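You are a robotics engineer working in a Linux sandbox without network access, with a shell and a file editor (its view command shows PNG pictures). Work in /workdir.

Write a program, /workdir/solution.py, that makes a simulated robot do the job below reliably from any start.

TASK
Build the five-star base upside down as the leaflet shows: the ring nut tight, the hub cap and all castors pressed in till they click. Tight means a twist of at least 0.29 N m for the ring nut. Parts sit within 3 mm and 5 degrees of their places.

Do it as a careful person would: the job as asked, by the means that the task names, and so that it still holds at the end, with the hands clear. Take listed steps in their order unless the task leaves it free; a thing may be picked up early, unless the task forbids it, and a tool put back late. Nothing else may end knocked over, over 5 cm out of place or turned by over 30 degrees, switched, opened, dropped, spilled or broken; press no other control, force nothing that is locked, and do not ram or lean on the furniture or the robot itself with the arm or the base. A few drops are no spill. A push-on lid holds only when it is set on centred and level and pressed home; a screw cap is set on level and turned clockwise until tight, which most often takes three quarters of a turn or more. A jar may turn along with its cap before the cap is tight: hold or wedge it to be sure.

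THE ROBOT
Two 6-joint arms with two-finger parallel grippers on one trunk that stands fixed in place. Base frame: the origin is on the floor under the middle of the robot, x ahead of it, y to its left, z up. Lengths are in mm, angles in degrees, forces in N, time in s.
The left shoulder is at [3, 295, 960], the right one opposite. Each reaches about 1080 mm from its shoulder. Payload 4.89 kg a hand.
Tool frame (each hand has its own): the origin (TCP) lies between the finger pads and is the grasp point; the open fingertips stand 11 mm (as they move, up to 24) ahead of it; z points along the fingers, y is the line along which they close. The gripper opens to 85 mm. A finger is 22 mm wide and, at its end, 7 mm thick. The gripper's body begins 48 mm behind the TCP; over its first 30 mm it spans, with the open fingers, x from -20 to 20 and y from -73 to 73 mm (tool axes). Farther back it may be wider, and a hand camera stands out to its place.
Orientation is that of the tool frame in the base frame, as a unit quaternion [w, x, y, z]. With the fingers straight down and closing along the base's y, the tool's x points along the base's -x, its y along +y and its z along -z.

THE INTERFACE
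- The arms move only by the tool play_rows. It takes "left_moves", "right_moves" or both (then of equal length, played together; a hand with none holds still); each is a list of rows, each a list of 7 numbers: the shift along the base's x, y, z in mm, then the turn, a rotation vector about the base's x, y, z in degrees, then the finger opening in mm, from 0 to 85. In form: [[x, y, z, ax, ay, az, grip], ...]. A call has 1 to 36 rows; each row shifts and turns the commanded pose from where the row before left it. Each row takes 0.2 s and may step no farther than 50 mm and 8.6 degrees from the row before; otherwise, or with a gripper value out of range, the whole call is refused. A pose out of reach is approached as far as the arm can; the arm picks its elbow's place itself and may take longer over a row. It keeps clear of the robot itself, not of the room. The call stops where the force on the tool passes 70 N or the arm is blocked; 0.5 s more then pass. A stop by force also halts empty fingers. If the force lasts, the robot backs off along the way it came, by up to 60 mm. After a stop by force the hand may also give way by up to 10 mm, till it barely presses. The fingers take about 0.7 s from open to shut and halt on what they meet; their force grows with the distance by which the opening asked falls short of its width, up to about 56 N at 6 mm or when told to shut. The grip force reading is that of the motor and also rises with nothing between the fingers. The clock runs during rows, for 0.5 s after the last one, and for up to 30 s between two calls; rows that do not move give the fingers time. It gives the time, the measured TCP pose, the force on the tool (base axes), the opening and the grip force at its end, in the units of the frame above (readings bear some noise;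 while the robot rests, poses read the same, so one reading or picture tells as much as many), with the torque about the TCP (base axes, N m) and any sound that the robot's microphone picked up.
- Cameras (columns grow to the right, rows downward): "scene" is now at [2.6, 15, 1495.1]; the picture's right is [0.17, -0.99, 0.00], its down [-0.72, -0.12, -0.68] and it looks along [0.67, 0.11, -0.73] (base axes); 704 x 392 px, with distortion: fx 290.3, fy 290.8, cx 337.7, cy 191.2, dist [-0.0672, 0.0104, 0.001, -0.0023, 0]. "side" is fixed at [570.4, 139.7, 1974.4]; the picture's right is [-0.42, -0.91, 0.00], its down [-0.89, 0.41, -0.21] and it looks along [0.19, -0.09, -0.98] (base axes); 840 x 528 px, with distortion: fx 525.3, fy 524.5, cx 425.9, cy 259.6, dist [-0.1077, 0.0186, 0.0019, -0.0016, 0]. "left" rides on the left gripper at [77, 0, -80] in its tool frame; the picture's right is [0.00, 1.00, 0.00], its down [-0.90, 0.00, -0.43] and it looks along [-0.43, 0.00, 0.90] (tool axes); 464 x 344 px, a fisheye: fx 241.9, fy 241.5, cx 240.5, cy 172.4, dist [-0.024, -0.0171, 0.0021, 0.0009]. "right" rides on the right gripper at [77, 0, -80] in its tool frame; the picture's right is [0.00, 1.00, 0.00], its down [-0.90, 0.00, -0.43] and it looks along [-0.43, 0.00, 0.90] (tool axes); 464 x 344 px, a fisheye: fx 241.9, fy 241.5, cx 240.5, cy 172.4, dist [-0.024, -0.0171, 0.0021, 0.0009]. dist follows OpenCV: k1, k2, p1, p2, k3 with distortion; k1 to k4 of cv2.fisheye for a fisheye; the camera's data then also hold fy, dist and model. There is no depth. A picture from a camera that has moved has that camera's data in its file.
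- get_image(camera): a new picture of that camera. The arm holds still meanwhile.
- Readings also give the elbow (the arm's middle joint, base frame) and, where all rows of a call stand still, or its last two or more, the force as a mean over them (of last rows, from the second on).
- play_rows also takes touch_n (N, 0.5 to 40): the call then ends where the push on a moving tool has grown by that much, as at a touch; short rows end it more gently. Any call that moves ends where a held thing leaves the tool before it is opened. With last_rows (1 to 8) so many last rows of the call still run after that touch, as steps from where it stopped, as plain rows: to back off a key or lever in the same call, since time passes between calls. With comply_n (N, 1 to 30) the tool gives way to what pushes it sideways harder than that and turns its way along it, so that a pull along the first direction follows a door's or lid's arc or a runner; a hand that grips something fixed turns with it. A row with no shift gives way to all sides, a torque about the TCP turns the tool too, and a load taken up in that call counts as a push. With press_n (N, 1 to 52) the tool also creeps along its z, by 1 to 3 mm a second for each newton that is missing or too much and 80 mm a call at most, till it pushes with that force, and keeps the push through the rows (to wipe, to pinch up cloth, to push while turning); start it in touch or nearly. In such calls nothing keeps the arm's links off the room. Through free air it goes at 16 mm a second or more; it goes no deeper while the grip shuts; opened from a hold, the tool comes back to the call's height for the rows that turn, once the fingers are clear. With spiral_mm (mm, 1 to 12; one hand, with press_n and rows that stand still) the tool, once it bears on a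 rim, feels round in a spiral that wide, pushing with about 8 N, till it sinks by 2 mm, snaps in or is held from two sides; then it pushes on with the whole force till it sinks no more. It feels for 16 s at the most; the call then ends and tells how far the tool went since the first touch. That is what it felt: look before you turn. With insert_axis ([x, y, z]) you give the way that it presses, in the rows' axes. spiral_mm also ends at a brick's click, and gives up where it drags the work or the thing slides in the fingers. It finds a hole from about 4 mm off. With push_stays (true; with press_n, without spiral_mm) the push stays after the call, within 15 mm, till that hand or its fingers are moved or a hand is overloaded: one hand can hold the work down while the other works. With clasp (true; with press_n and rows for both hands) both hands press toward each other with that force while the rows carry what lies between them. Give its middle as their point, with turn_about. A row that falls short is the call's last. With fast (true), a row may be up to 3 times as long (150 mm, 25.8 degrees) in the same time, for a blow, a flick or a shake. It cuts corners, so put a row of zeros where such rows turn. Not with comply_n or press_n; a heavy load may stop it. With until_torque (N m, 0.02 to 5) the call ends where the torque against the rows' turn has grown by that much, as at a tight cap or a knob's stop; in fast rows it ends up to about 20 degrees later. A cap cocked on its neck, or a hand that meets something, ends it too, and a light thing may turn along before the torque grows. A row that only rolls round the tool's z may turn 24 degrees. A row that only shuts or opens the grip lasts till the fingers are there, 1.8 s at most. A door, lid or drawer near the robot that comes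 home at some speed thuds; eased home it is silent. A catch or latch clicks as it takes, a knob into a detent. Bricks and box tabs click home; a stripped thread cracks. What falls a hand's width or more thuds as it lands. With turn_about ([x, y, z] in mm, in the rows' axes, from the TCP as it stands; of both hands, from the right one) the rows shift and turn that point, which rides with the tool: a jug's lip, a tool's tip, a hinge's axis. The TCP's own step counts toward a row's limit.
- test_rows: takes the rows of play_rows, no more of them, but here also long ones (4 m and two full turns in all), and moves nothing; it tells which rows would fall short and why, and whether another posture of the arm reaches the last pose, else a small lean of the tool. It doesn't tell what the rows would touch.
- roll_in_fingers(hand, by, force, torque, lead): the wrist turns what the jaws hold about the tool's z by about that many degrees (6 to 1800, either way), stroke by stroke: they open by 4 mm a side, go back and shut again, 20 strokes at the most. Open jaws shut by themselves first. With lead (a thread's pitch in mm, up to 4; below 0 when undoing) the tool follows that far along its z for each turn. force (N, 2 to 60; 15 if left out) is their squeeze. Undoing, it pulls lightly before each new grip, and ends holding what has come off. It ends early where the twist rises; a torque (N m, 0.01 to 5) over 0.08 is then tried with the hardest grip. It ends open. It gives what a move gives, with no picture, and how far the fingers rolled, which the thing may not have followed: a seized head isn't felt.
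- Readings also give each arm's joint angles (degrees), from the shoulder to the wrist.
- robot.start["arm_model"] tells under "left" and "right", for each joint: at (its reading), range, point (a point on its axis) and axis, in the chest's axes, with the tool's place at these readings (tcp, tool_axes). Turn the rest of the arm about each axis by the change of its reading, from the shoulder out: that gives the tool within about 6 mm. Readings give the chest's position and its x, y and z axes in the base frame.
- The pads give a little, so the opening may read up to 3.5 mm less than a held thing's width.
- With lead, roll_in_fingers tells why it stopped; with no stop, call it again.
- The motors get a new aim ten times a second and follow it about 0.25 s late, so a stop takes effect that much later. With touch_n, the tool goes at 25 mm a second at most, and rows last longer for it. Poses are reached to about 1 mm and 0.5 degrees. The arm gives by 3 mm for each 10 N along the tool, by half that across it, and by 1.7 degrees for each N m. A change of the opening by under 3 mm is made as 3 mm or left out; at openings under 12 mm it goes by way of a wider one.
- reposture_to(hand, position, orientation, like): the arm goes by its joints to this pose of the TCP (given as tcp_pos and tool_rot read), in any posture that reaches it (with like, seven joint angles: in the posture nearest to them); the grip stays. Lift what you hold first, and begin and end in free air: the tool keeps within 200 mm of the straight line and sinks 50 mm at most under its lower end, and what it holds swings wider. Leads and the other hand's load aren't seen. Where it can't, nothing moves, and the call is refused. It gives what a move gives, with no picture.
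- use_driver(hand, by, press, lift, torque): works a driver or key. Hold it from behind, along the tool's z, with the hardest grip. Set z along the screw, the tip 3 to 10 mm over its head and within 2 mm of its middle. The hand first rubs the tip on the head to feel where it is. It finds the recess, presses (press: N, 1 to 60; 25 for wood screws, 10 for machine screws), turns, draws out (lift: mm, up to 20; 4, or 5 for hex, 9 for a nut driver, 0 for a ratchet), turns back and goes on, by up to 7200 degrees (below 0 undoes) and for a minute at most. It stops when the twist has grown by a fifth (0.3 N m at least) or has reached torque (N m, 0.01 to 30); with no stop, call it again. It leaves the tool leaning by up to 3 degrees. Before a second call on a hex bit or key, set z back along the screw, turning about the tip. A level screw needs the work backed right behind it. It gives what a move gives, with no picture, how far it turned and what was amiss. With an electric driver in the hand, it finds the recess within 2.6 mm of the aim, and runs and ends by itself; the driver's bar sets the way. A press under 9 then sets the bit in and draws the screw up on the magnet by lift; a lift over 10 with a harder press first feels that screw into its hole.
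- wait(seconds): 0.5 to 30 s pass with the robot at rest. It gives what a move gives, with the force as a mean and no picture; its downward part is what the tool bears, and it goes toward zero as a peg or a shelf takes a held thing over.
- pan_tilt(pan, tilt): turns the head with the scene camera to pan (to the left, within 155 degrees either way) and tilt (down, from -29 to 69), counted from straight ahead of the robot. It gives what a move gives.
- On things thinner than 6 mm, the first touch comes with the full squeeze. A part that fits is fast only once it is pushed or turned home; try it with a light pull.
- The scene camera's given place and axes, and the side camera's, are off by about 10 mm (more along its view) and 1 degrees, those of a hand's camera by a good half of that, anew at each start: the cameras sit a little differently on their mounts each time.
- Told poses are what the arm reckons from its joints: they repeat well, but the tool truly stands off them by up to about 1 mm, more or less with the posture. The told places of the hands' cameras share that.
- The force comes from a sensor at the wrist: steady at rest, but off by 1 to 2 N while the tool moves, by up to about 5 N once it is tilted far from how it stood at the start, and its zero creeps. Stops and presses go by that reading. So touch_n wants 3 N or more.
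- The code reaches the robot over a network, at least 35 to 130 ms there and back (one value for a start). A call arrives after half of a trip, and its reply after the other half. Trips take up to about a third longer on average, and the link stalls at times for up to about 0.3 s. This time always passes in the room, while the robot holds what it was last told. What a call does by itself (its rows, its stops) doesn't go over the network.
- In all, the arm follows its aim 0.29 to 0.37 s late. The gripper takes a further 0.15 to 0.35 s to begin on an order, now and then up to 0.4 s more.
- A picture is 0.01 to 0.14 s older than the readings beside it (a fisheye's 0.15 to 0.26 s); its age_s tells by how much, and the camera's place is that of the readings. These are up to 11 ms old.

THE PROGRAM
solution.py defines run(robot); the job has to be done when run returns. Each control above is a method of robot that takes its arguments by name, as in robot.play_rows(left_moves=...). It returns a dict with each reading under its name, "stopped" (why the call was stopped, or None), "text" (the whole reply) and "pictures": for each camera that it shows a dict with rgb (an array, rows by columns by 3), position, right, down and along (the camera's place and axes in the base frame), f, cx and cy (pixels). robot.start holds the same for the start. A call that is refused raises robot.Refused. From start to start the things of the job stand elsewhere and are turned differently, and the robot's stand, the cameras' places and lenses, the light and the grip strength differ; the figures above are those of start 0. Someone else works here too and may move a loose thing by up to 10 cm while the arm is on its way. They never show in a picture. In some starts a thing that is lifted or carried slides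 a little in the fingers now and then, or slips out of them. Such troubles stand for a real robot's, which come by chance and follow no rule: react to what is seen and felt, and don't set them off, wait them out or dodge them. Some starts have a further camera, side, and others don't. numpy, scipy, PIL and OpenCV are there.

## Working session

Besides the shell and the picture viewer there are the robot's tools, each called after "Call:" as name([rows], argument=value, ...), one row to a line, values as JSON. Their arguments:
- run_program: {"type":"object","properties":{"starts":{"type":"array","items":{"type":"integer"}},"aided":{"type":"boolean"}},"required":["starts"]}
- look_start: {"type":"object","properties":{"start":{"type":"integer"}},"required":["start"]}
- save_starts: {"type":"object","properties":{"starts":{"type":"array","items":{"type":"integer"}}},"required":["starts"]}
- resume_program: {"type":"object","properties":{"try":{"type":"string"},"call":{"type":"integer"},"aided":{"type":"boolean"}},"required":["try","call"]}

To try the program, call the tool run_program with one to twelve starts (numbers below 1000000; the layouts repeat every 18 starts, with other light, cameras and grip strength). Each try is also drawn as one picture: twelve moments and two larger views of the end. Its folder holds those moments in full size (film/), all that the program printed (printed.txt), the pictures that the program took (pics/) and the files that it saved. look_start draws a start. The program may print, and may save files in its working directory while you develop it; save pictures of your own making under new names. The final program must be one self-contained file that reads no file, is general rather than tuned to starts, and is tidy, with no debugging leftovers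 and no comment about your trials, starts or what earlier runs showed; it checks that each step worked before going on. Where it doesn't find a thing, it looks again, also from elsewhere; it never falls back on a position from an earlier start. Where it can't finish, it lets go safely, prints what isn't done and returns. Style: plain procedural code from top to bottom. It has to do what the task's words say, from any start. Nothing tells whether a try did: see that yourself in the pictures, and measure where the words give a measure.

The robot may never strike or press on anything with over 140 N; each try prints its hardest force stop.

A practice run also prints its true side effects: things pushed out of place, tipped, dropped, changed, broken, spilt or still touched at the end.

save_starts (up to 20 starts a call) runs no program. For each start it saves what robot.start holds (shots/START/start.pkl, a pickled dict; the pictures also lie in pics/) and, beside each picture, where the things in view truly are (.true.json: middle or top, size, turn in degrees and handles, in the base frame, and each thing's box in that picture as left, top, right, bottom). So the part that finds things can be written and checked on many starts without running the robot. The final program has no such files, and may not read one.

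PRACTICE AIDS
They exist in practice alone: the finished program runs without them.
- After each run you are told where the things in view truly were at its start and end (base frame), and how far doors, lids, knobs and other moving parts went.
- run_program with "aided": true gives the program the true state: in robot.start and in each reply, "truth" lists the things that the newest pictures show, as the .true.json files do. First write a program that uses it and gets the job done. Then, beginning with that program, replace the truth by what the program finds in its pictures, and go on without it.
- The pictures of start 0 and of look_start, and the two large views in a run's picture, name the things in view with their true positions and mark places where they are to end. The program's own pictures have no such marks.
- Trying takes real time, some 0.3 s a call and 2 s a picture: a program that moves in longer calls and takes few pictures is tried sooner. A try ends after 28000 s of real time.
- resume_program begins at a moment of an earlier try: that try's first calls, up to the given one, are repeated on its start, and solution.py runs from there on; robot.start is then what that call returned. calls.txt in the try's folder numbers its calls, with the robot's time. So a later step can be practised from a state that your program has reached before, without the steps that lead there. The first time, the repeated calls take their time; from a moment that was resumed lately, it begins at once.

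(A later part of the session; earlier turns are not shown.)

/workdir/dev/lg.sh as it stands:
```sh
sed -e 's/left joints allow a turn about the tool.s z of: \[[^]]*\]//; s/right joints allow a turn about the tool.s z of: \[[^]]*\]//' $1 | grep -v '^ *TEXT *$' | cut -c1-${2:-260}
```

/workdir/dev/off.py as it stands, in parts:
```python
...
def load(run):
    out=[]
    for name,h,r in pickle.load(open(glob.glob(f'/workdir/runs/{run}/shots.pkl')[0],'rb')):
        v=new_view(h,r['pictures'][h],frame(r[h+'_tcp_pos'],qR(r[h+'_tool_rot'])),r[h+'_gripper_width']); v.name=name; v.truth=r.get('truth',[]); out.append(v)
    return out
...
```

```bash
cd /workdir; wc runs/009_start0/*.txt; sh dev/lg.sh runs/009_start0/log.txt 180 | grep -v "^both" | tail -95
```

```text
  166   664  3493 runs/009_start0/calls.txt
  146  2984 15612 runs/009_start0/log.txt
    0     0     0 runs/009_start0/printed.txt
  312  3648 19105 total
castor down t=218.0 [593.3 -49.  838.1] rv [ 15.6 -43.2  37.6] F [1.7, 3.5, 0.9] M [-0.35, 0.14, -0.13] w 54.0 gf 55.0 stop stopped in row 6 (right hand): the force on the tool cha
tip [609.085715   -62.11657484 777.75575666]
spiral t=223.5 [593.1 -51.4 818.6] rv [ 15.4 -43.4  37.7] F [1.2, 3.2, 1.5] M [-0.38, 0.21, -0.14] w 54.0 gf 54.5 stop stopped in row 3 (right hand): it sank and bears again, or is
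     TEXT the right tool went since the first touch: [-0.1, -2.4, -19.5]
castor press 12 t=225.3 [593.  -51.3 818.4] rv [ 15.4 -43.7  37.9] F [0.9, 3.6, 11.6] M [-0.43, 0.2, -0.15] w 54.3 gf 54.4 stop None
tip [608.785715   -64.41657484 758.05575666]
castor press 25 t=227.2 [592.7 -51.1 817.8] rv [ 15.3 -44.4  38. ] F [-0.1, 3.5, 24.4] M [-0.48, 0.09, -0.14] w 54.3 gf 54.1 stop None
tip [608.485715   -64.21657484 757.45575666]
castor press 40 t=229.0 [592.6 -51.4 815.1] rv [ 15.2 -45.1  38.2] F [-1.5, 3.5, 37.4] M [-0.54, -0.19, -0.06] w 54.0 gf 54.0 stop None
     TEXT heard: snap
tip [608.385715   -64.51657484 754.75575666]
     TRUE star base hub [758.0, 109.0, 777.0] -77.0 0
     TRUE soft tread castor [776.0, -201.0, 789.0] 4.0 5
     TRUE soft tread castor [793.0, -313.0, 789.0] -146.0 6
     TRUE soft tread castor [596.0, -49.0, 797.0] 130.0 0
     TRUE soft tread castor [895.0, -152.0, 765.0] -50.0 78
swivel t=231.4 [591.9 -54.7 812.7] rv [ 18.6 -43.6  47.7] F [3.9, 8.5, 32.2] M [-0.75, 0.1, -1.21] w 55.3 gf 55.5 stop None
     TRUE star base leg [615.0, 171.0, 755.0] 158.0 0
     TRUE castor bush [663.0, -198.0, 762.0] 6.0 0
     TRUE star base leg [661.0, 13.0, 755.0] -124.0 0
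     TRUE castor bush [690.0, -310.0, 762.0] -124.0 0
     TRUE star base leg [870.0, 154.0, 755.0] 13.0 0
     TRUE castor bush [608.0, -65.0, 763.0] 120.0 0
     TRUE star base leg [812.0, 10.0, 755.0] -58.0 0
     TRUE castor bush [730.0, -465.0, 762.0] 151.0 0
     TRUE star base leg [749.0, 256.0, 755.0] 85.0 0
     TRUE castor bush [713.0, -355.0, 762.0] -17.0 0
     TRUE soft tread castor [776.0, -201.0, 789.0] 4.0 5
     TRUE soft tread castor [793.0, -313.0, 789.0] -146.0 6
     TRUE soft tread castor [595.0, -52.0, 797.0] 137.0 0
     TRUE soft tread castor [895.0, -152.0, 765.0] -50.0 78
pull t=232.9 [592.  -54.9 812.7] rv [ 18.6 -43.7  47.6] F [4.0, 7.8, 29.5] M [-0.7, 0.04, -1.12] w 55.3 gf 55.1 stop None
pull t=234.0 [592.1 -55.  812.7] rv [ 18.7 -43.6  47.8] F [3.9, 8.7, 32.0] M [-0.81, 0.1, -1.16] w 55.3 gf 55.2 stop None
grip t=236.0 [592.  -54.8 812.8] rv [ 18.6 -43.6  47.4] F [2.5, 3.4, 0.3] M [-0.35, 0.27, -0.03] w 75.6 gf 0.0 stop None
rel t=237.3 [552.6 -87.3 847.5] rv [ 20.2 -42.   49. ] F [2.6, 3.1, -0.7] M [-0.24, 0.24, 0.0] w 75.6 gf 0.1 stop None
     TRUE star base hub [739.0, 123.0, 777.0] -74.0 0
     TRUE soft tread castor [776.0, -201.0, 789.0] 4.0 5
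     TRUE soft tread castor [793.0, -313.0, 789.0] -146.0 6
     TRUE soft tread castor [594.0, -52.0, 797.0] 136.0 0
     TRUE soft tread castor [895.0, -152.0, 765.0] -50.0 78
via t=244.2 [950.9 617.6 776.1] rv [-0.1  0.   0.1] F [-0.9, 0.1, 0.0] M [-0.04, -0.13, 0.02] w 75.2 gf 0.0 stop None
grip t=246.2 [950.8 617.7 776.1] rv [-0.1  0.   0.1] F [-1.1, 1.0, 0.6] M [-0.17, -0.16, 0.03] w 50.0 gf 54.9 stop None
via t=250.5 [758.9 110.3 847.7] rv [-0.1  0.   0.1] F [-0.9, 0.7, -2.6] M [-0.1, -0.13, 0.01] w 50.0 gf 54.8 stop None
spiral t=268.2 [758.3 110.5 840.1] rv [ 0.1 -0.3  1. ] F [1.1, -2.6, 6.2] M [0.07, -0.14, -0.01] w 50.0 gf 54.7 stop None
     TEXT the left tool went since the first touch: [-0.9, -0.1, -0.6]
plate down 2 t=269.3 [758.3 110.6 840.1] rv [0.1 0.2 0.5] F [-0.8, -0.3, -0.6] M [0.04, -0.13, 0.02] w 50.0 gf 55.0 stop stopped in row 3 (left hand): the force on the tool changed
grip t=270.6 [757.5 110.7 840.6] rv [0.2 0.2 0.5] F [-1.4, -0.4, 1.5] M [-0.02, -0.19, 0.04] w 75.2 gf 0.0 stop None
rel t=271.6 [757.8 111.2 909.3] rv [0.1 0.2 0.5] F [-1.1, 0.1, 0.0] M [-0.03, -0.15, 0.02] w 75.2 gf 0.0 stop None
via t=274.5 [945.9 331.  763. ] rv [ 0.  -0.1 -0.1] F [-1.0, 0.3, 0.1] M [-0.04, -0.13, 0.01] w 78.5 gf 0.1 stop None
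grip t=276.7 [945.9 330.6 763.1] rv [-0.1 -0.1 -0.1] F [-1.0, 0.2, -0.1] M [-0.01, -0.15, 0.0] w 55.7 gf 55.1 stop None
via t=280.0 [758.8 110.8 853.9] rv [ 0.3 -0.7 -0.1] F [1.6, 1.8, 16.9] M [0.26, -0.14, -0.03] w 55.3 gf 54.6 stop None
nut down t=281.1 [758.4 110.5 853.9] rv [-0.1 -0.3 -0.1] F [0.8, 0.3, 1.6] M [0.01, -0.11, 0.01] w 55.3 gf 54.0 stop stopped in row 3 (left hand): the force on the tool changed by 
spiral t=298.3 [761.  105.7 847.4] rv [0.5 0.1 0.8] F [4.3, 0.4, 6.6] M [0.04, -0.23, -0.01] w 55.3 gf 53.3 stop None
     TEXT the left tool went since the first touch: [3.5, -4.8, -6.5]
turn t=300.5 [759.7 104.9 847.7] rv [   0.8   -0.  -143.2] F [-0.6, -2.4, 5.3] M [0.13, -0.15, 0.06] w 54.3 gf 50.9 stop None
back t=306.9 [759.7 105.9 845.4] rv [ -0.3   0.2 145. ] F [-0.9, 0.0, 0.5] M [-0.01, -0.14, 0.03] w 0.0 gf 34.1 stop None
turn t=310.9 [759.1 105.8 840.3] rv [   0.8   -0.  -143.6] F [-0.9, -0.3, 1.0] M [-0.02, -0.21, 0.01] w 0.0 gf 33.3 stop None
back t=316.7 [759.2 104.9 842.3] rv [ -0.3   0.6 144.8] F [-1.4, -2.1, 4.1] M [-0.02, -0.16, 0.04] w 0.0 gf 45.8 stop None
turn t=320.2 [759.3 105.3 840.1] rv [   0.2   -0.3 -143.5] F [-0.5, -1.2, 3.9] M [-0.12, -0.1, 0.03] w 0.0 gf 43.9 stop None
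back t=325.8 [759.  105.3 839. ] rv [ -0.3   0.2 144.8] F [-1.4, 0.2, 0.7] M [-0.04, -0.19, 0.01] w 0.0 gf 45.2 stop None
turn t=329.3 [759.4 105.4 824.2] rv [   0.2   -0.2 -143.4] F [-0.2, -3.0, 0.2] M [-0.02, -0.07, 0.04] w 0.0 gf 44.8 stop None
back t=334.9 [759.3 105.8 824. ] rv [ -0.2   0.5 145. ] F [-1.0, -0.2, 0.3] M [0.02, -0.14, 0.01] w 0.0 gf 45.1 stop None
turn t=338.5 [759.  105.6 803.9] rv [   0.5   -0.2 -143.3] F [-0.9, 0.0, 0.3] M [0.0, -0.11, 0.01] w 0.0 gf 44.9 stop None
back t=344.1 [759.2 106.1 804.1] rv [ -0.2   0.8 144.8] F [-1.4, 0.1, 0.0] M [-0.01, -0.19, 0.02] w 0.0 gf 41.3 stop None
turn t=347.6 [759.1 105.4 794.7] rv [   0.3   -0.3 -143.5] F [-0.3, -0.2, 4.3] M [-0.03, -0.01, 0.03] w 0.0 gf 41.3 stop None
back t=354.0 [759.7 106.2 794.4] rv [ -0.2   0.2 145. ] F [-0.4, 2.0, 3.6] M [-0.01, -0.18, 0.01] w 0.0 gf 46.0 stop None
     TRUE star base hub [697.0, 80.0, 777.0] -81.0 0
rest t=355.3 [759.7 106.2 794.4] rv [ -0.2   0.2 145. ] F [-0.4, 1.9, 3.7] M [-0.01, -0.19, 0.03] w 0.0 gf 46.5 stop None
slow t=356.7 [759.2 105.7 794.4] rv [ -0.3   0.6 142.4] F [-0.2, 0.3, 1.2] M [-0.05, -0.07, 0.01] w 0.0 gf 42.8 stop stopped in row 3 (left hand): the held thing left the tool; the
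slow t=358.6 [759.1 105.9 794.5] rv [ -0.3   0.6 138.3] F [-0.8, 0.2, 0.5] M [-0.01, -0.11, 0.03] w 0.0 gf 42.3 stop None
slow t=360.4 [759.1 105.9 794.5] rv [ -0.3   0.6 134.5] F [-0.7, 0.3, 1.1] M [-0.06, -0.08, 0.03] w 0.0 gf 41.6 stop None
slow t=362.2 [759.2 105.9 794.5] rv [ -0.3   0.6 130.3] F [-0.9, -0.1, 1.1] M [0.01, -0.1, 0.03] w 0.0 gf 42.2 stop None
     TRUE star base hub [697.0, 80.0, 777.0] -81.0 0
via t=365.6 [778.5 -80.2 774.5] rv [  0.2   0.2 -62.9] F [0.1, 0.4, 0.2] M [-0.04, 0.0, 0.02] w 55.7 gf 0.0 stop None
grip t=367.2 [778.7 -80.3 774.9] rv [  0.2   0.1 -62.9] F [0.4, 0.1, 1.5] M [-0.08, -0.07, -0.01] w 25.6 gf 55.5 stop None
back t=369.5 [759.7 107.6 794.4] rv [ -0.5   0.5 161.7] F [-1.1, 0.4, 0.5] M [-0.07, -0.14, 0.02] w 72.4 gf 0.0 stop None
     TEXT left hand out of reach, approached as far as the arm can: row 3 (row 3: joint 6 at its end (1 is at the shoulder); short by 2.0 mm and 17.0 degrees)
hard t=371.1 [759.6 107.5 794.4] rv [ -0.5   0.5 155.8] F [-0.6, 0.1, 0.5] M [0.0, -0.06, 0.01] w 0.0 gf 42.0 stop None
hard t=372.8 [759.6 107.5 794.5] rv [ -0.3   0.5 149.4] F [-0.7, -0.5, 0.6] M [0.06, -0.09, 0.01] w 0.0 gf 42.0 stop None
hard t=374.5 [759.6 107.5 794.5] rv [ -0.5   0.6 143.5] F [-1.4, 0.2, 0.3] M [-0.02, -0.18, 0.02] w 0.0 gf 42.0 stop None
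hard t=376.1 [759.7 107.5 794.6] rv [ -0.4   0.4 137.7] F [-1.1, 0.0, 0.4] M [-0.01, -0.16, 0.01] w 0.0 gf 41.9 stop None
hard t=377.8 [759.7 107.5 794.6] rv [ -0.4   0.4 131.4] F [-1.1, -0.4, 0.6] M [0.05, -0.14, 0.02] w 0.0 gf 42.2 stop None
hard t=379.4 [759.7 107.6 794.7] rv [1.000e-01 8.000e-01 1.257e+02] F [-0.9, 0.3, 0.9] M [-0.05, -0.12, 0.03] w 0.0 gf 42.0 stop None
hard t=381.1 [759.8 107.6 794.4] rv [1.000e-01 7.000e-01 1.195e+02] F [-1.3, 0.2, 0.3] M [-0.03, -0.18, 0.02] w 0.0 gf 42.2 stop None
hard t=382.7 [759.7 107.6 794.4] rv [1.000e-01 7.000e-01 1.137e+02] F [-0.8, -0.3, 0.3] M [0.04, -0.09, 0.02] w 0.0 gf 41.4 stop None
hard t=384.4 [759.7 107.6 794.4] rv [  0.3   0.7 107.5] F [-0.8, -0.1, 0.6] M [0.02, -0.1, 0.02] w 0.0 gf 41.9 stop None
hard t=386.0 [759.7 107.6 794.5] rv [  0.3   0.7 101.8] F [-1.1, 0.1, 0.3] M [-0.02, -0.16, 0.02] w 0.0 gf 42.2 stop None
hard t=387.6 [759.7 107.7 794.6] rv [ 0.3  0.6 95.6] F [-1.0, -0.4, 0.5] M [0.04, -0.14, 0.04] w 0.0 gf 41.7 stop None
hard t=389.3 [759.7 107.7 794.6] rv [ 0.3  0.6 89.7] F [-0.7, 0.0, 0.7] M [0.01, -0.08, 0.03] w 0.0 gf 41.5 stop None
hard t=390.9 [759.7 107.7 794.7] rv [ 0.3  0.6 83.4] F [-0.5, 0.1, 0.0] M [-0.01, -0.07, 0.02] w 0.0 gf 41.7 stop None
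hard t=392.6 [759.7 107.7 794.4] rv [ 0.4  0.6 77.7] F [-0.8, -0.2, 1.0] M [0.03, -0.12, 0.01] w 0.0 gf 42.3 stop None
grip t=394.2 [759.6 107.8 794.3] rv [ 0.4  0.6 77.7] F [-0.7, -0.1, 0.6] M [-0.01, -0.08, 0.02] w 75.2 gf 0.0 stop None
rel t=395.3 [759.4 107.8 864.6] rv [ 0.2  0.6 77.7] F [-1.0, -0.1, 0.6] M [0.0, -0.13, 0.01] w 75.2 gf 0.2 stop None
     TRUE star base hub [697.0, 80.0, 777.0] -81.0 0
grip t=396.8 [778.5 -80.4 774.9] rv [  0.2   0.2 -62.9] F [0.0, 0.2, -0.1] M [-0.01, 0.0, 0.02] w 59.7 gf 0.0 stop None
```

```bash
cd /workdir; sh dev/lg.sh runs/008_start0/log.txt 190 | grep -v "^both" | grep -v TRUE | head -70; sh dev/lg.sh runs/009_start0/log.txt 180 | grep -v "^both" | grep -v TRUE| head -36
```

```text
rel t=154.2 [671.3 148.7 888.7] rv [  0.5  -0.5 157.4] F [-1.0, 0.6, -0.1] M [-0.09, -0.12, 0.01] w 75.2 gf 0.0 stop None
via t=159.5 [949.7 616.8 776.6] rv [-0.3 -0.3  0.1] F [-0.9, 0.9, -0.1] M [-0.14, -0.12, 0.03] w 75.2 gf 0.2 stop None
grip t=161.7 [949.6 616.9 776.9] rv [-0.2 -0.3  0.2] F [-1.0, 0.7, 0.2] M [-0.19, -0.15, 0.01] w 50.0 gf 55.4 stop None
plate lifted t=163.4 [949.8 616.8 866.4] rv [-0.3 -0.3  0.2] F [-0.4, 0.3, -2.9] M [-0.03, -0.05, 0.02] w 50.0 gf 54.9 stop None
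via t=167.3 [758.6 109.5 849.8] rv [ 0.3  0.1 -0.3] F [-0.9, 0.3, -2.9] M [-0.05, -0.11, 0.02] w 50.0 gf 54.8 stop None
plate down t=168.8 [758.9 109.5 841.2] rv [ 0.3  0.1 -0.3] F [-0.4, 0.6, -3.2] M [-0.09, -0.06, 0.05] w 50.0 gf 55.2 stop stopped in row 4 (left hand): the force on the tool changed by as mu
spiral t=173.7 [758.9 110.3 797.5] rv [-0.3  0.1 -0.3] F [-1.5, 0.7, -1.2] M [-0.12, -0.19, 0.01] w 50.0 gf 54.9 stop stopped in row 3 (left hand): it sank and bears again, or is held from t
     TEXT the left tool went since the first touch: [0.1, 0.8, -19.8]
grip t=175.0 [759.  110.3 797.5] rv [-0.3  0.1 -0.3] F [-1.1, 0.2, 0.4] M [-0.03, -0.15, 0.02] w 75.2 gf 0.0 stop None
rel t=176.2 [759.3 110.3 867. ] rv [-0.3  0.2 -0.3] F [-0.6, -0.2, -0.4] M [0.03, -0.07, 0.01] w 75.2 gf 0.1 stop None
via t=179.1 [945.9 330.9 762.9] rv [0.2 0.  0.1] F [-0.7, 0.4, 0.4] M [-0.06, -0.07, 0.02] w 78.5 gf 0.0 stop None
grip t=181.4 [945.9 330.8 763.1] rv [0.2 0.  0.1] F [-0.7, 0.5, 0.4] M [-0.07, -0.07, 0.02] w 55.7 gf 55.0 stop None
nut lifted t=183.2 [946.2 330.5 863.2] rv [0.2 0.  0.1] F [-0.6, 0.5, -0.3] M [-0.08, -0.07, 0.02] w 55.7 gf 54.6 stop None
via t=185.9 [758.5 110.3 844. ] rv [ 0.  -0.2 -0.5] F [-1.1, 0.2, -0.3] M [-0.02, -0.14, 0.03] w 55.7 gf 54.8 stop None
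nut down t=188.9 [758.5 110.1 817. ] rv [ 0.  -0.2 -0.5] F [-1.8, 0.5, 1.1] M [-0.11, -0.24, 0.02] w 55.3 gf 54.0 stop stopped in row 12 (left hand): the force on the tool changed by as much
turn t=190.3 [758.9 110.6 816.6] rv [ -0.1  -0.1 -72. ] F [-1.8, 1.1, 4.7] M [-0.09, -0.12, 0.06] w 55.3 gf 54.5 stop None
turn t=191.7 [759.7 110.2 815.9] rv [  -0.    -0.2 -144.3] F [1.4, 0.6, 6.7] M [-0.05, -0.07, 0.07] w 55.3 gf 54.2 stop None
roll t=244.5 [759.  110.  813.2] rv [   0.2   -0.  -144. ] F [-0.3, 0.1, 0.3] M [-0.03, -0.04, 0.02] w 68.8 gf 0.0 stop None
     TEXT fingers rolled: 720.0 | strokes: 5
roll t=280.1 [759.2 109.8 813. ] rv [  0.2   0.3 -24.4] F [-0.5, 0.2, 0.5] M [-0.06, -0.06, 0.01] w 69.2 gf 0.1 stop the twist at the wrist rose to the torque asked for
     TEXT fingers rolled: 228.0 | strokes: 4
rel t=281.4 [758.9 109.9 883.6] rv [  0.2   0.2 -24.4] F [-0.9, 0.4, -0.2] M [-0.07, -0.13, 0.01] w 80.0 gf 0.1 stop None
via t=284.7 [922.  453.  782.7] rv [  0.   -0.2 -56.1] F [-0.5, 0.5, 0.6] M [-0.07, -0.06, 0.01] w 55.3 gf 0.0 stop None
grip t=286.8 [922.  453.  782.6] rv [  0.   -0.2 -56.1] F [-0.4, 0.4, 0.7] M [-0.05, -0.03, 0.01] w 37.6 gf 55.1 stop None
cap lifted t=288.4 [922.  453.  873.2] rv [  0.   -0.2 -56.1] F [-1.2, 0.3, -0.5] M [-0.03, -0.16, 0.01] w 37.6 gf 55.0 stop None
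via t=291.5 [758.9 110.  856.2] rv [  0.1   0.  -56.1] F [-1.4, 0.0, 0.2] M [0.0, -0.18, 0.02] w 37.6 gf 55.2 stop None
cap down t=293.8 [758.9 110.4 838. ] rv [  0.1   0.  -56.1] F [-1.0, 0.0, 1.5] M [-0.03, -0.14, 0.02] w 37.6 gf 54.7 stop stopped in row 8 (left hand): the force on the tool changed by as mu
cap press 12 t=295.4 [759.4 110.  837.9] rv [  0.2  -0.1 -56.1] F [-2.2, 0.4, 12.0] M [-0.03, -0.13, 0.02] w 37.6 gf 54.6 stop None
cap press 25 t=297.1 [758.9 109.9 836.7] rv [  0.2  -0.1 -56.1] F [-8.0, 2.2, 23.5] M [0.07, -0.08, 0.03] w 37.6 gf 54.6 stop None
     TEXT heard: snap
cap press 40 t=298.7 [758.9 109.8 836.6] rv [  0.2  -0.2 -56.1] F [-11.8, 3.9, 39.8] M [0.07, 0.05, 0.03] w 37.6 gf 54.3 stop None
cap press 50 t=300.4 [759.  109.8 836.6] rv [  0.1  -0.4 -56.1] F [-13.6, 2.3, 49.3] M [0.09, 0.13, 0.03] w 37.6 gf 54.8 stop None
grip t=302.7 [759.  109.9 836.7] rv [  0.1  -0.4 -56.1] F [-1.3, 0.0, 0.3] M [-0.02, -0.17, 0.02] w 60.0 gf 0.1 stop None
rel t=303.9 [759.1 109.8 881.7] rv [  0.4   0.5 -55.9] F [-1.3, 0.0, 0.2] M [-0.01, -0.17, 0.0] w 60.0 gf 0.0 stop None
go err 0.4 0.2 t=308.7 [627.5 -61.1 822.5] rv [-0.1 10.6 -0.1] F [0.5, -0.9, 0.7] M [0.15, 0.04, -0.01] w 45.2 gf 0.0 stop None
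via t=311.4 [ 608.5 -295.5  785.3] rv [0.1 0.  0.2] F [0.5, -0.3, 0.3] M [0.03, 0.07, 0.0] w 45.2 gf 0.1 stop None
grip t=312.9 [ 608.4 -295.4  785.4] rv [0.1 0.  0.2] F [0.1, -0.3, 0.6] M [0.05, 0.01, 0.01] w 22.4 gf 55.7 stop None
bush lifted t=314.5 [ 608.6 -295.4  845.1] rv [0.1 0.  0.2] F [0.2, 0.0, -0.1] M [0.02, 0.04, 0.01] w 22.0 gf 56.1 stop None
via t=317.0 [605.5 -61.4 822.9] rv [-0.2  0.1 -0.2] F [0.1, 0.0, 0.2] M [0.02, 0.02, 0.01] w 22.0 gf 55.5 stop None
bush down t=319.7 [605.4 -61.3 793. ] rv [-0.2  0.1 -0.2] F [0.4, -0.1, 0.7] M [0.02, 0.06, 0.03] w 22.0 gf 55.7 stop None
bush press 12 t=321.4 [605.3 -61.3 785.2] rv [-0.2  0.1 -0.2] F [-2.7, -1.4, 12.4] M [-0.05, 0.15, 0.04] w 22.0 gf 55.3 stop None
bush press 25 t=323.0 [605.6 -61.3 785.2] rv [ 0.   0.  -0.1] F [-6.0, -3.4, 25.9] M [-0.07, 0.28, 0.05] w 22.0 gf 55.9 stop None
grip t=325.4 [606.1 -61.6 785.4] rv [-0.1  0.  -0.2] F [1.5, -1.9, 1.5] M [-0.01, 0.05, -0.02] w 44.8 gf 0.1 stop None
rel t=326.7 [605.6 -61.3 844.9] rv [-0.1  0.  -0.2] F [0.1, -0.1, 0.1] M [0.01, 0.01, -0.01] w 45.2 gf 0.0 stop None
via t=331.8 [ 896.1 -429.4  775.8] rv [  -0.3   -0.  -126.8] F [0.7, 0.5, 0.2] M [-0.06, 0.09, 0.01] w 75.2 gf 0.1 stop None
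grip t=333.8 [ 896.  -429.3  776.2] rv [  -0.3   -0.  -126.8] F [0.2, 0.8, 0.9] M [-0.06, 0.04, 0.02] w 54.3 gf 54.3 stop None
stem tip in tool [-57.28171775  20.31805047   5.66848426]
castor lifted t=335.7 [ 895.9 -429.2  906. ] rv [-0.000e+00 -1.000e-01 -1.268e+02] F [0.4, 0.1, -1.2] M [0.0, 0.05, 0.0] w 54.3 gf 54.7 stop None
[[-0.   -0.57  0.82]
 [-0.    0.82  0.57]
 [-1.    0.   -0.  ]]
via t=344.0 [615.2 -81.3 782.7] rv [ 27.3 -86.4  27.8] F [2.9, 5.6, 1.9] M [-0.32, 0.37, -0.4] w 54.3 gf 55.2 stop None
castor down t=347.9 [615.6 -81.3 778. ] rv [ 27.3 -86.4  27.7] F [2.9, 5.5, 3.0] M [-0.23, 0.32, -0.34] w 54.3 gf 55.0 stop stopped in row 4 (right hand): the force on the tool changed by as
spiral t=365.2 [615.8 -80.3 777.6] rv [ 27.  -86.5  26.9] F [0.4, 3.9, 11.2] M [0.0, 0.43, -0.29] w 54.3 gf 55.5 stop None
     TEXT right hand out of reach, approached as far as the arm can: row 3 (row 3: joint 4 at its end (1 is at the shoulder); short by 0.0 mm and 0.0 degrees) | the right tool went since the
castor press 12 t=366.9 [616.4 -80.5 777.6] rv [ 27.8 -86.5  27.6] F [1.4, 5.1, 11.7] M [-0.01, 0.43, -0.37] w 54.3 gf 54.6 stop None
castor press 25 t=368.6 [616.3 -80.6 777.2] rv [ 28.4 -86.8  27.2] F [0.6, 1.5, 23.9] M [0.3, 0.54, -0.28] w 54.3 gf 54.9 stop None
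castor press 40 t=370.3 [616.4 -80.8 776.9] rv [ 28.8 -86.9  26.8] F [-1.5, 0.2, 38.3] M [0.65, 0.76, -0.09] w 54.3 gf 55.4 stop None
castor press 50 t=372.0 [616.5 -80.9 776.7] rv [ 29.4 -87.   26.5] F [-0.8, 0.4, 48.1] M [0.86, 0.93, -0.06] w 54.3 gf 55.5 stop None
grip t=374.9 [617.1 -80.9 776.8] rv [ 29.7 -86.8  26.3] F [2.9, 5.8, 1.9] M [-0.23, 0.24, -0.41] w 74.9 gf 0.1 stop None
rel t=375.7 [615.2 -82.1 778.3] rv [ 27.3 -86.1  27.8] F [3.3, 5.5, 2.0] M [-0.23, 0.27, -0.35] w 74.9 gf 0.0 stop None
     TEXT right hand out of reach, approached as far as the arm can: row 1 (row 1: joint 4 at its end (1 is at the shoulder); short by 27.0 mm and 0.0 degrees)
rel t=154.3 [671.1 148.4 889.3] rv [  0.5  -0.5 157.4] F [-1.0, 0.5, -0.1] M [-0.08, -0.14, 0.0] w 75.2 gf 0.1 stop None
via t=166.6 [ 607.8 -294.9  785. ] rv [0.1 0.1 0. ] F [0.3, -0.3, 0.2] M [0.06, 0.03, 0.0] w 45.2 gf 0.0 stop None
grip t=168.2 [ 607.7 -294.8  785.3] rv [ 0.   0.1 -0.1] F [0.0, -0.2, 1.0] M [0.07, 0.01, 0.0] w 22.0 gf 55.5 stop None
bush lifted t=169.3 [ 607.7 -295.1  844.9] rv [ 0.1  0.2 -0.1] F [0.6, 0.3, -0.3] M [-0.02, 0.07, -0.02] w 22.0 gf 55.7 stop None
via t=171.7 [605.2 -61.  823.2] rv [-0.2 -0.3 -0.1] F [0.8, 0.4, 0.3] M [-0.06, 0.11, 0.02] w 22.0 gf 55.2 stop None
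bush down t=173.4 [605.7 -60.9 815.4] rv [-0.2 -0.3 -0.1] F [0.1, -0.1, 0.7] M [0.03, 0.01, 0.01] w 22.0 gf 55.3 stop stopped in row 5 (right hand): the force on the tool changed b
spiral t=178.5 [607.6 -62.8 794.8] rv [ 0.  -0.3  0. ] F [-0.3, -0.3, 2.3] M [-0.03, 0.0, 0.01] w 22.0 gf 55.9 stop stopped in row 3 (right hand): it sank and bears again, or is he
     TEXT the right tool went since the first touch: [1.9, -2.0, -20.0]
bush press 12 t=180.1 [607.9 -62.7 794.8] rv [ 0.  -0.3  0. ] F [-2.6, -1.5, 12.5] M [0.05, 0.02, 0.02] w 22.0 gf 56.0 stop None
bush press 25 t=181.8 [608.  -62.6 794.8] rv [ 0.  -0.5  0. ] F [-5.8, -3.0, 25.4] M [-0.16, 0.24, 0.01] w 22.0 gf 55.3 stop None
grip t=183.4 [608.9 -62.6 794.7] rv [ 0.  -0.3  0. ] F [0.3, 0.1, 0.2] M [-0.01, 0.03, 0.0] w 45.2 gf 0.1 stop None
rel t=184.7 [607.7 -62.9 854.8] rv [ 0.  -0.3  0. ] F [0.1, 0.2, -0.6] M [-0.02, 0.02, 0.02] w 45.2 gf 0.2 stop None
via t=188.8 [ 896.7 -430.4  789.2] rv [ 0.   0.  52.8] F [0.0, 0.4, 0.3] M [-0.05, 0.0, 0.0] w 75.2 gf 0.2 stop None
grip t=190.8 [ 896.8 -430.4  789.5] rv [ 0.  -0.1 52.8] F [0.3, 0.0, 0.7] M [-0.02, 0.06, 0.01] w 54.3 gf 55.2 stop None
castor lifted t=192.6 [ 896.5 -430.2  899.8] rv [ 0.  -0.1 52.8] F [0.3, 0.1, -1.5] M [0.0, 0.04, -0.01] w 54.0 gf 55.7 stop None
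via t=196.7 [735.3 -70.4 786.2] rv [ -0.3  -0.2 160. ] F [0.1, -0.1, -0.2] M [0.02, 0.02, 0.0] w 54.0 gf 55.5 stop None
stage t=198.1 [735.5 -70.5 780.9] rv [ -0.2  -0.2 160. ] F [0.0, -0.3, 0.7] M [0.02, 0.03, 0.02] w 54.0 gf 55.2 stop stopped in row 4 (right hand): the force on the tool changed by
grip t=199.3 [735.5 -70.5 780.9] rv [ -0.2  -0.2 160. ] F [0.1, -0.1, 0.5] M [0.04, 0.03, 0.01] w 74.9 gf 0.0 stop None
rel t=200.8 [735.5 -70.5 840.5] rv [ -0.2  -0.2 160. ] F [-0.1, 0.0, -0.5] M [0.01, 0.0, 0.0] w 74.9 gf 0.0 stop None
via t=203.1 [688.3 -52.7 811.1] rv [-61.7  11.1 148.9] F [-0.9, 2.7, 1.1] M [-0.27, 0.03, -0.24] w 74.9 gf 0.0 stop None
via t=204.6 [732.  -69.  765.2] rv [-61.6  11.1 149. ] F [-0.8, 2.6, 1.2] M [-0.26, 0.05, -0.23] w 74.9 gf 0.1 stop None
grip t=206.8 [731.8 -69.  765.5] rv [-61.6  11.1 149. ] F [-0.5, 2.8, 1.5] M [-0.3, 0.07, -0.23] w 54.0 gf 54.7 stop None
stem tip in tool [ 40.08083177 -20.19474128  45.25881558]
castor lifted t=208.7 [731.8 -68.9 875.2] rv [-61.6  11.3 149. ] F [-1.1, 2.7, -0.4] M [-0.27, -0.03, -0.25] w 54.0 gf 54.6 stop None
via t=214.0 [593.2 -48.9 847.1] rv [ 15.6 -43.2  37.6] F [2.0, 3.2, -0.4] M [-0.37, 0.25, -0.11] w 54.0 gf 55.1 stop None
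     TEXT left hand out of reach, approached as far as the arm can: row 7 (row 7: joint 6 at its end (1 is at the shoulder); short by 18.0 mm and 8.0 degrees)
castor down t=218.0 [593.3 -49.  838.1] rv [ 15.6 -43.2  37.6] F [1.7, 3.5, 0.9] M [-0.35, 0.14, -0.13] w 54.0 gf 55.0 stop stopped in row 6 (right hand): the force on the tool cha
tip [609.085715   -62.11657484 777.75575666]
spiral t=223.5 [593.1 -51.4 818.6] rv [ 15.4 -43.4  37.7] F [1.2, 3.2, 1.5] M [-0.38, 0.21, -0.14] w 54.0 gf 54.5 stop stopped in row 3 (right hand): it sank and bears again, or is
     TEXT the right tool went since the first touch: [-0.1, -2.4, -19.5]
castor press 12 t=225.3 [593.  -51.3 818.4] rv [ 15.4 -43.7  37.9] F [0.9, 3.6, 11.6] M [-0.43, 0.2, -0.15] w 54.3 gf 54.4 stop None
tip [608.785715   -64.41657484 758.05575666]
castor press 25 t=227.2 [592.7 -51.1 817.8] rv [ 15.3 -44.4  38. ] F [-0.1, 3.5, 24.4] M [-0.48, 0.09, -0.14] w 54.3 gf 54.1 stop None
tip [608.485715   -64.21657484 757.45575666]
castor press 40 t=229.0 [592.6 -51.4 815.1] rv [ 15.2 -45.1  38.2] F [-1.5, 3.5, 37.4] M [-0.54, -0.19, -0.06] w 54.0 gf 54.0 stop None
     TEXT heard: snap
```

```bash
cd /workdir; grep -h -o "stop stopped.*" runs/00[5689]*/log.txt runs/00[5689]*/printed.txt 2>/dev/null | sed 's/row [0-9]*/row N/; s/left/H/; s/right/H/' | sort | uniq -c | sort -rn | cut -c1-330; grep -h "heard" runs/*/log.txt runs/*/printed.txt | cut -c1-200 | sort | uniq -c | head; python3 - <<'E'
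import pickle
d=pickle.load(open('/workdir/runs/009_start0/shots.pkl','rb'))
r=d[-1][2]; print({k:v for k,v in r.items() if k not in('pictures','truth')})
p=list(r['pictures'].values())[0]; print({k:v for k,v in p.items() if k!='rgb'})
E
df -h /workdir | tail -1; cat dev/head.py
```

```text
     14 stop stopped in row N (H hand): the force on the tool changed by as much as was asked; the commanded pose now lies on the row's line, as far along as the tool got
      5 stop stopped in row N (H hand): it sank and bears again, or is held from two sides; the commanded pose is now the measured one
      1 stop stopped in row N (H hand): the held thing left the tool; the commanded pose is now the measured one
      2      TEXT heard: snap
{'stopped': None, 'text': 'taken', 't': 395.3, 'left_tcp_pos': [759.4, 107.8, 864.6], 'left_tool_rot': [-0.005, -0.627, 0.779, 0.002], 'left_ft_force': [-1.0, -0.1, 0.6], 'left_moment': [0.0, -0.13, 0.01], 'left_gripper_width': 75.2, 'left_gripper_force': 0.2, 'left_joint angles': [13.9, 44.3, 0.0, 69.2, 113.0, 89.7, 91.5], 'left_elbow': [347.0, 342.0, 1263.9], 'right_tcp_pos': [778.6, -80.3, 774.9], 'right_tool_rot': [-0.002, 0.522, 0.853, 0.002], 'right_ft_force': [0.6, -0.8, -0.2], 'right_moment': [0.02, -0.05, -0.03], 'right_gripper_width': 25.6, 'right_gripper_force': 55.9, 'right_joint angles': [15.5, 53.7, 0.0, 66.0, 119.8, 89.7, 78.5], 'right_elbow': [388.1, -321.9, 1210.9], "left joints allow a turn about the tool's z of": [260.0, -80.0], 'chest position': [-0.0, 0.0, 959.9], 'chest axes': [[1.0, 0.0, -0.0001], [0.0, 1.0, 0.0], [0.0001, 0.0, 1.0]], 'head pan, tilt': [9.6, 47.1], 'taken': ''}
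{'position': array([743.5,  32.8, 946. ]), 'right': array([-0.9761,  0.2169,  0.0093]), 'down': array([0.2002, 0.8827, 0.4252]), 'along': array([ 0.0841,  0.4168, -0.9051]), 'f': 241.9, 'cx': 240.5, 'cy': 172.4, 'fy': 241.5, 'dist': array([-0.024 , -0.0171,  0.0021,  0.0009]), 'model': 'fisheye', 'age_s': 0.236}
/dev/vda        252G  1.9G   80G   3% /
def run(robot):
    import traceback
    so=sys.stdout; sys.stdout=open('log.txt','w')
    try: main(robot)
    except Exception: traceback.print_exc(file=sys.stdout)
    dump(); sys.stdout.close(); sys.stdout=so
def still(robot,h,n,w,tag,**kw):
    r=play(robot,h,[[0,0,0,0,0,0,w]]*n,**kw); brief(h,r,tag); extra(r); return r
```

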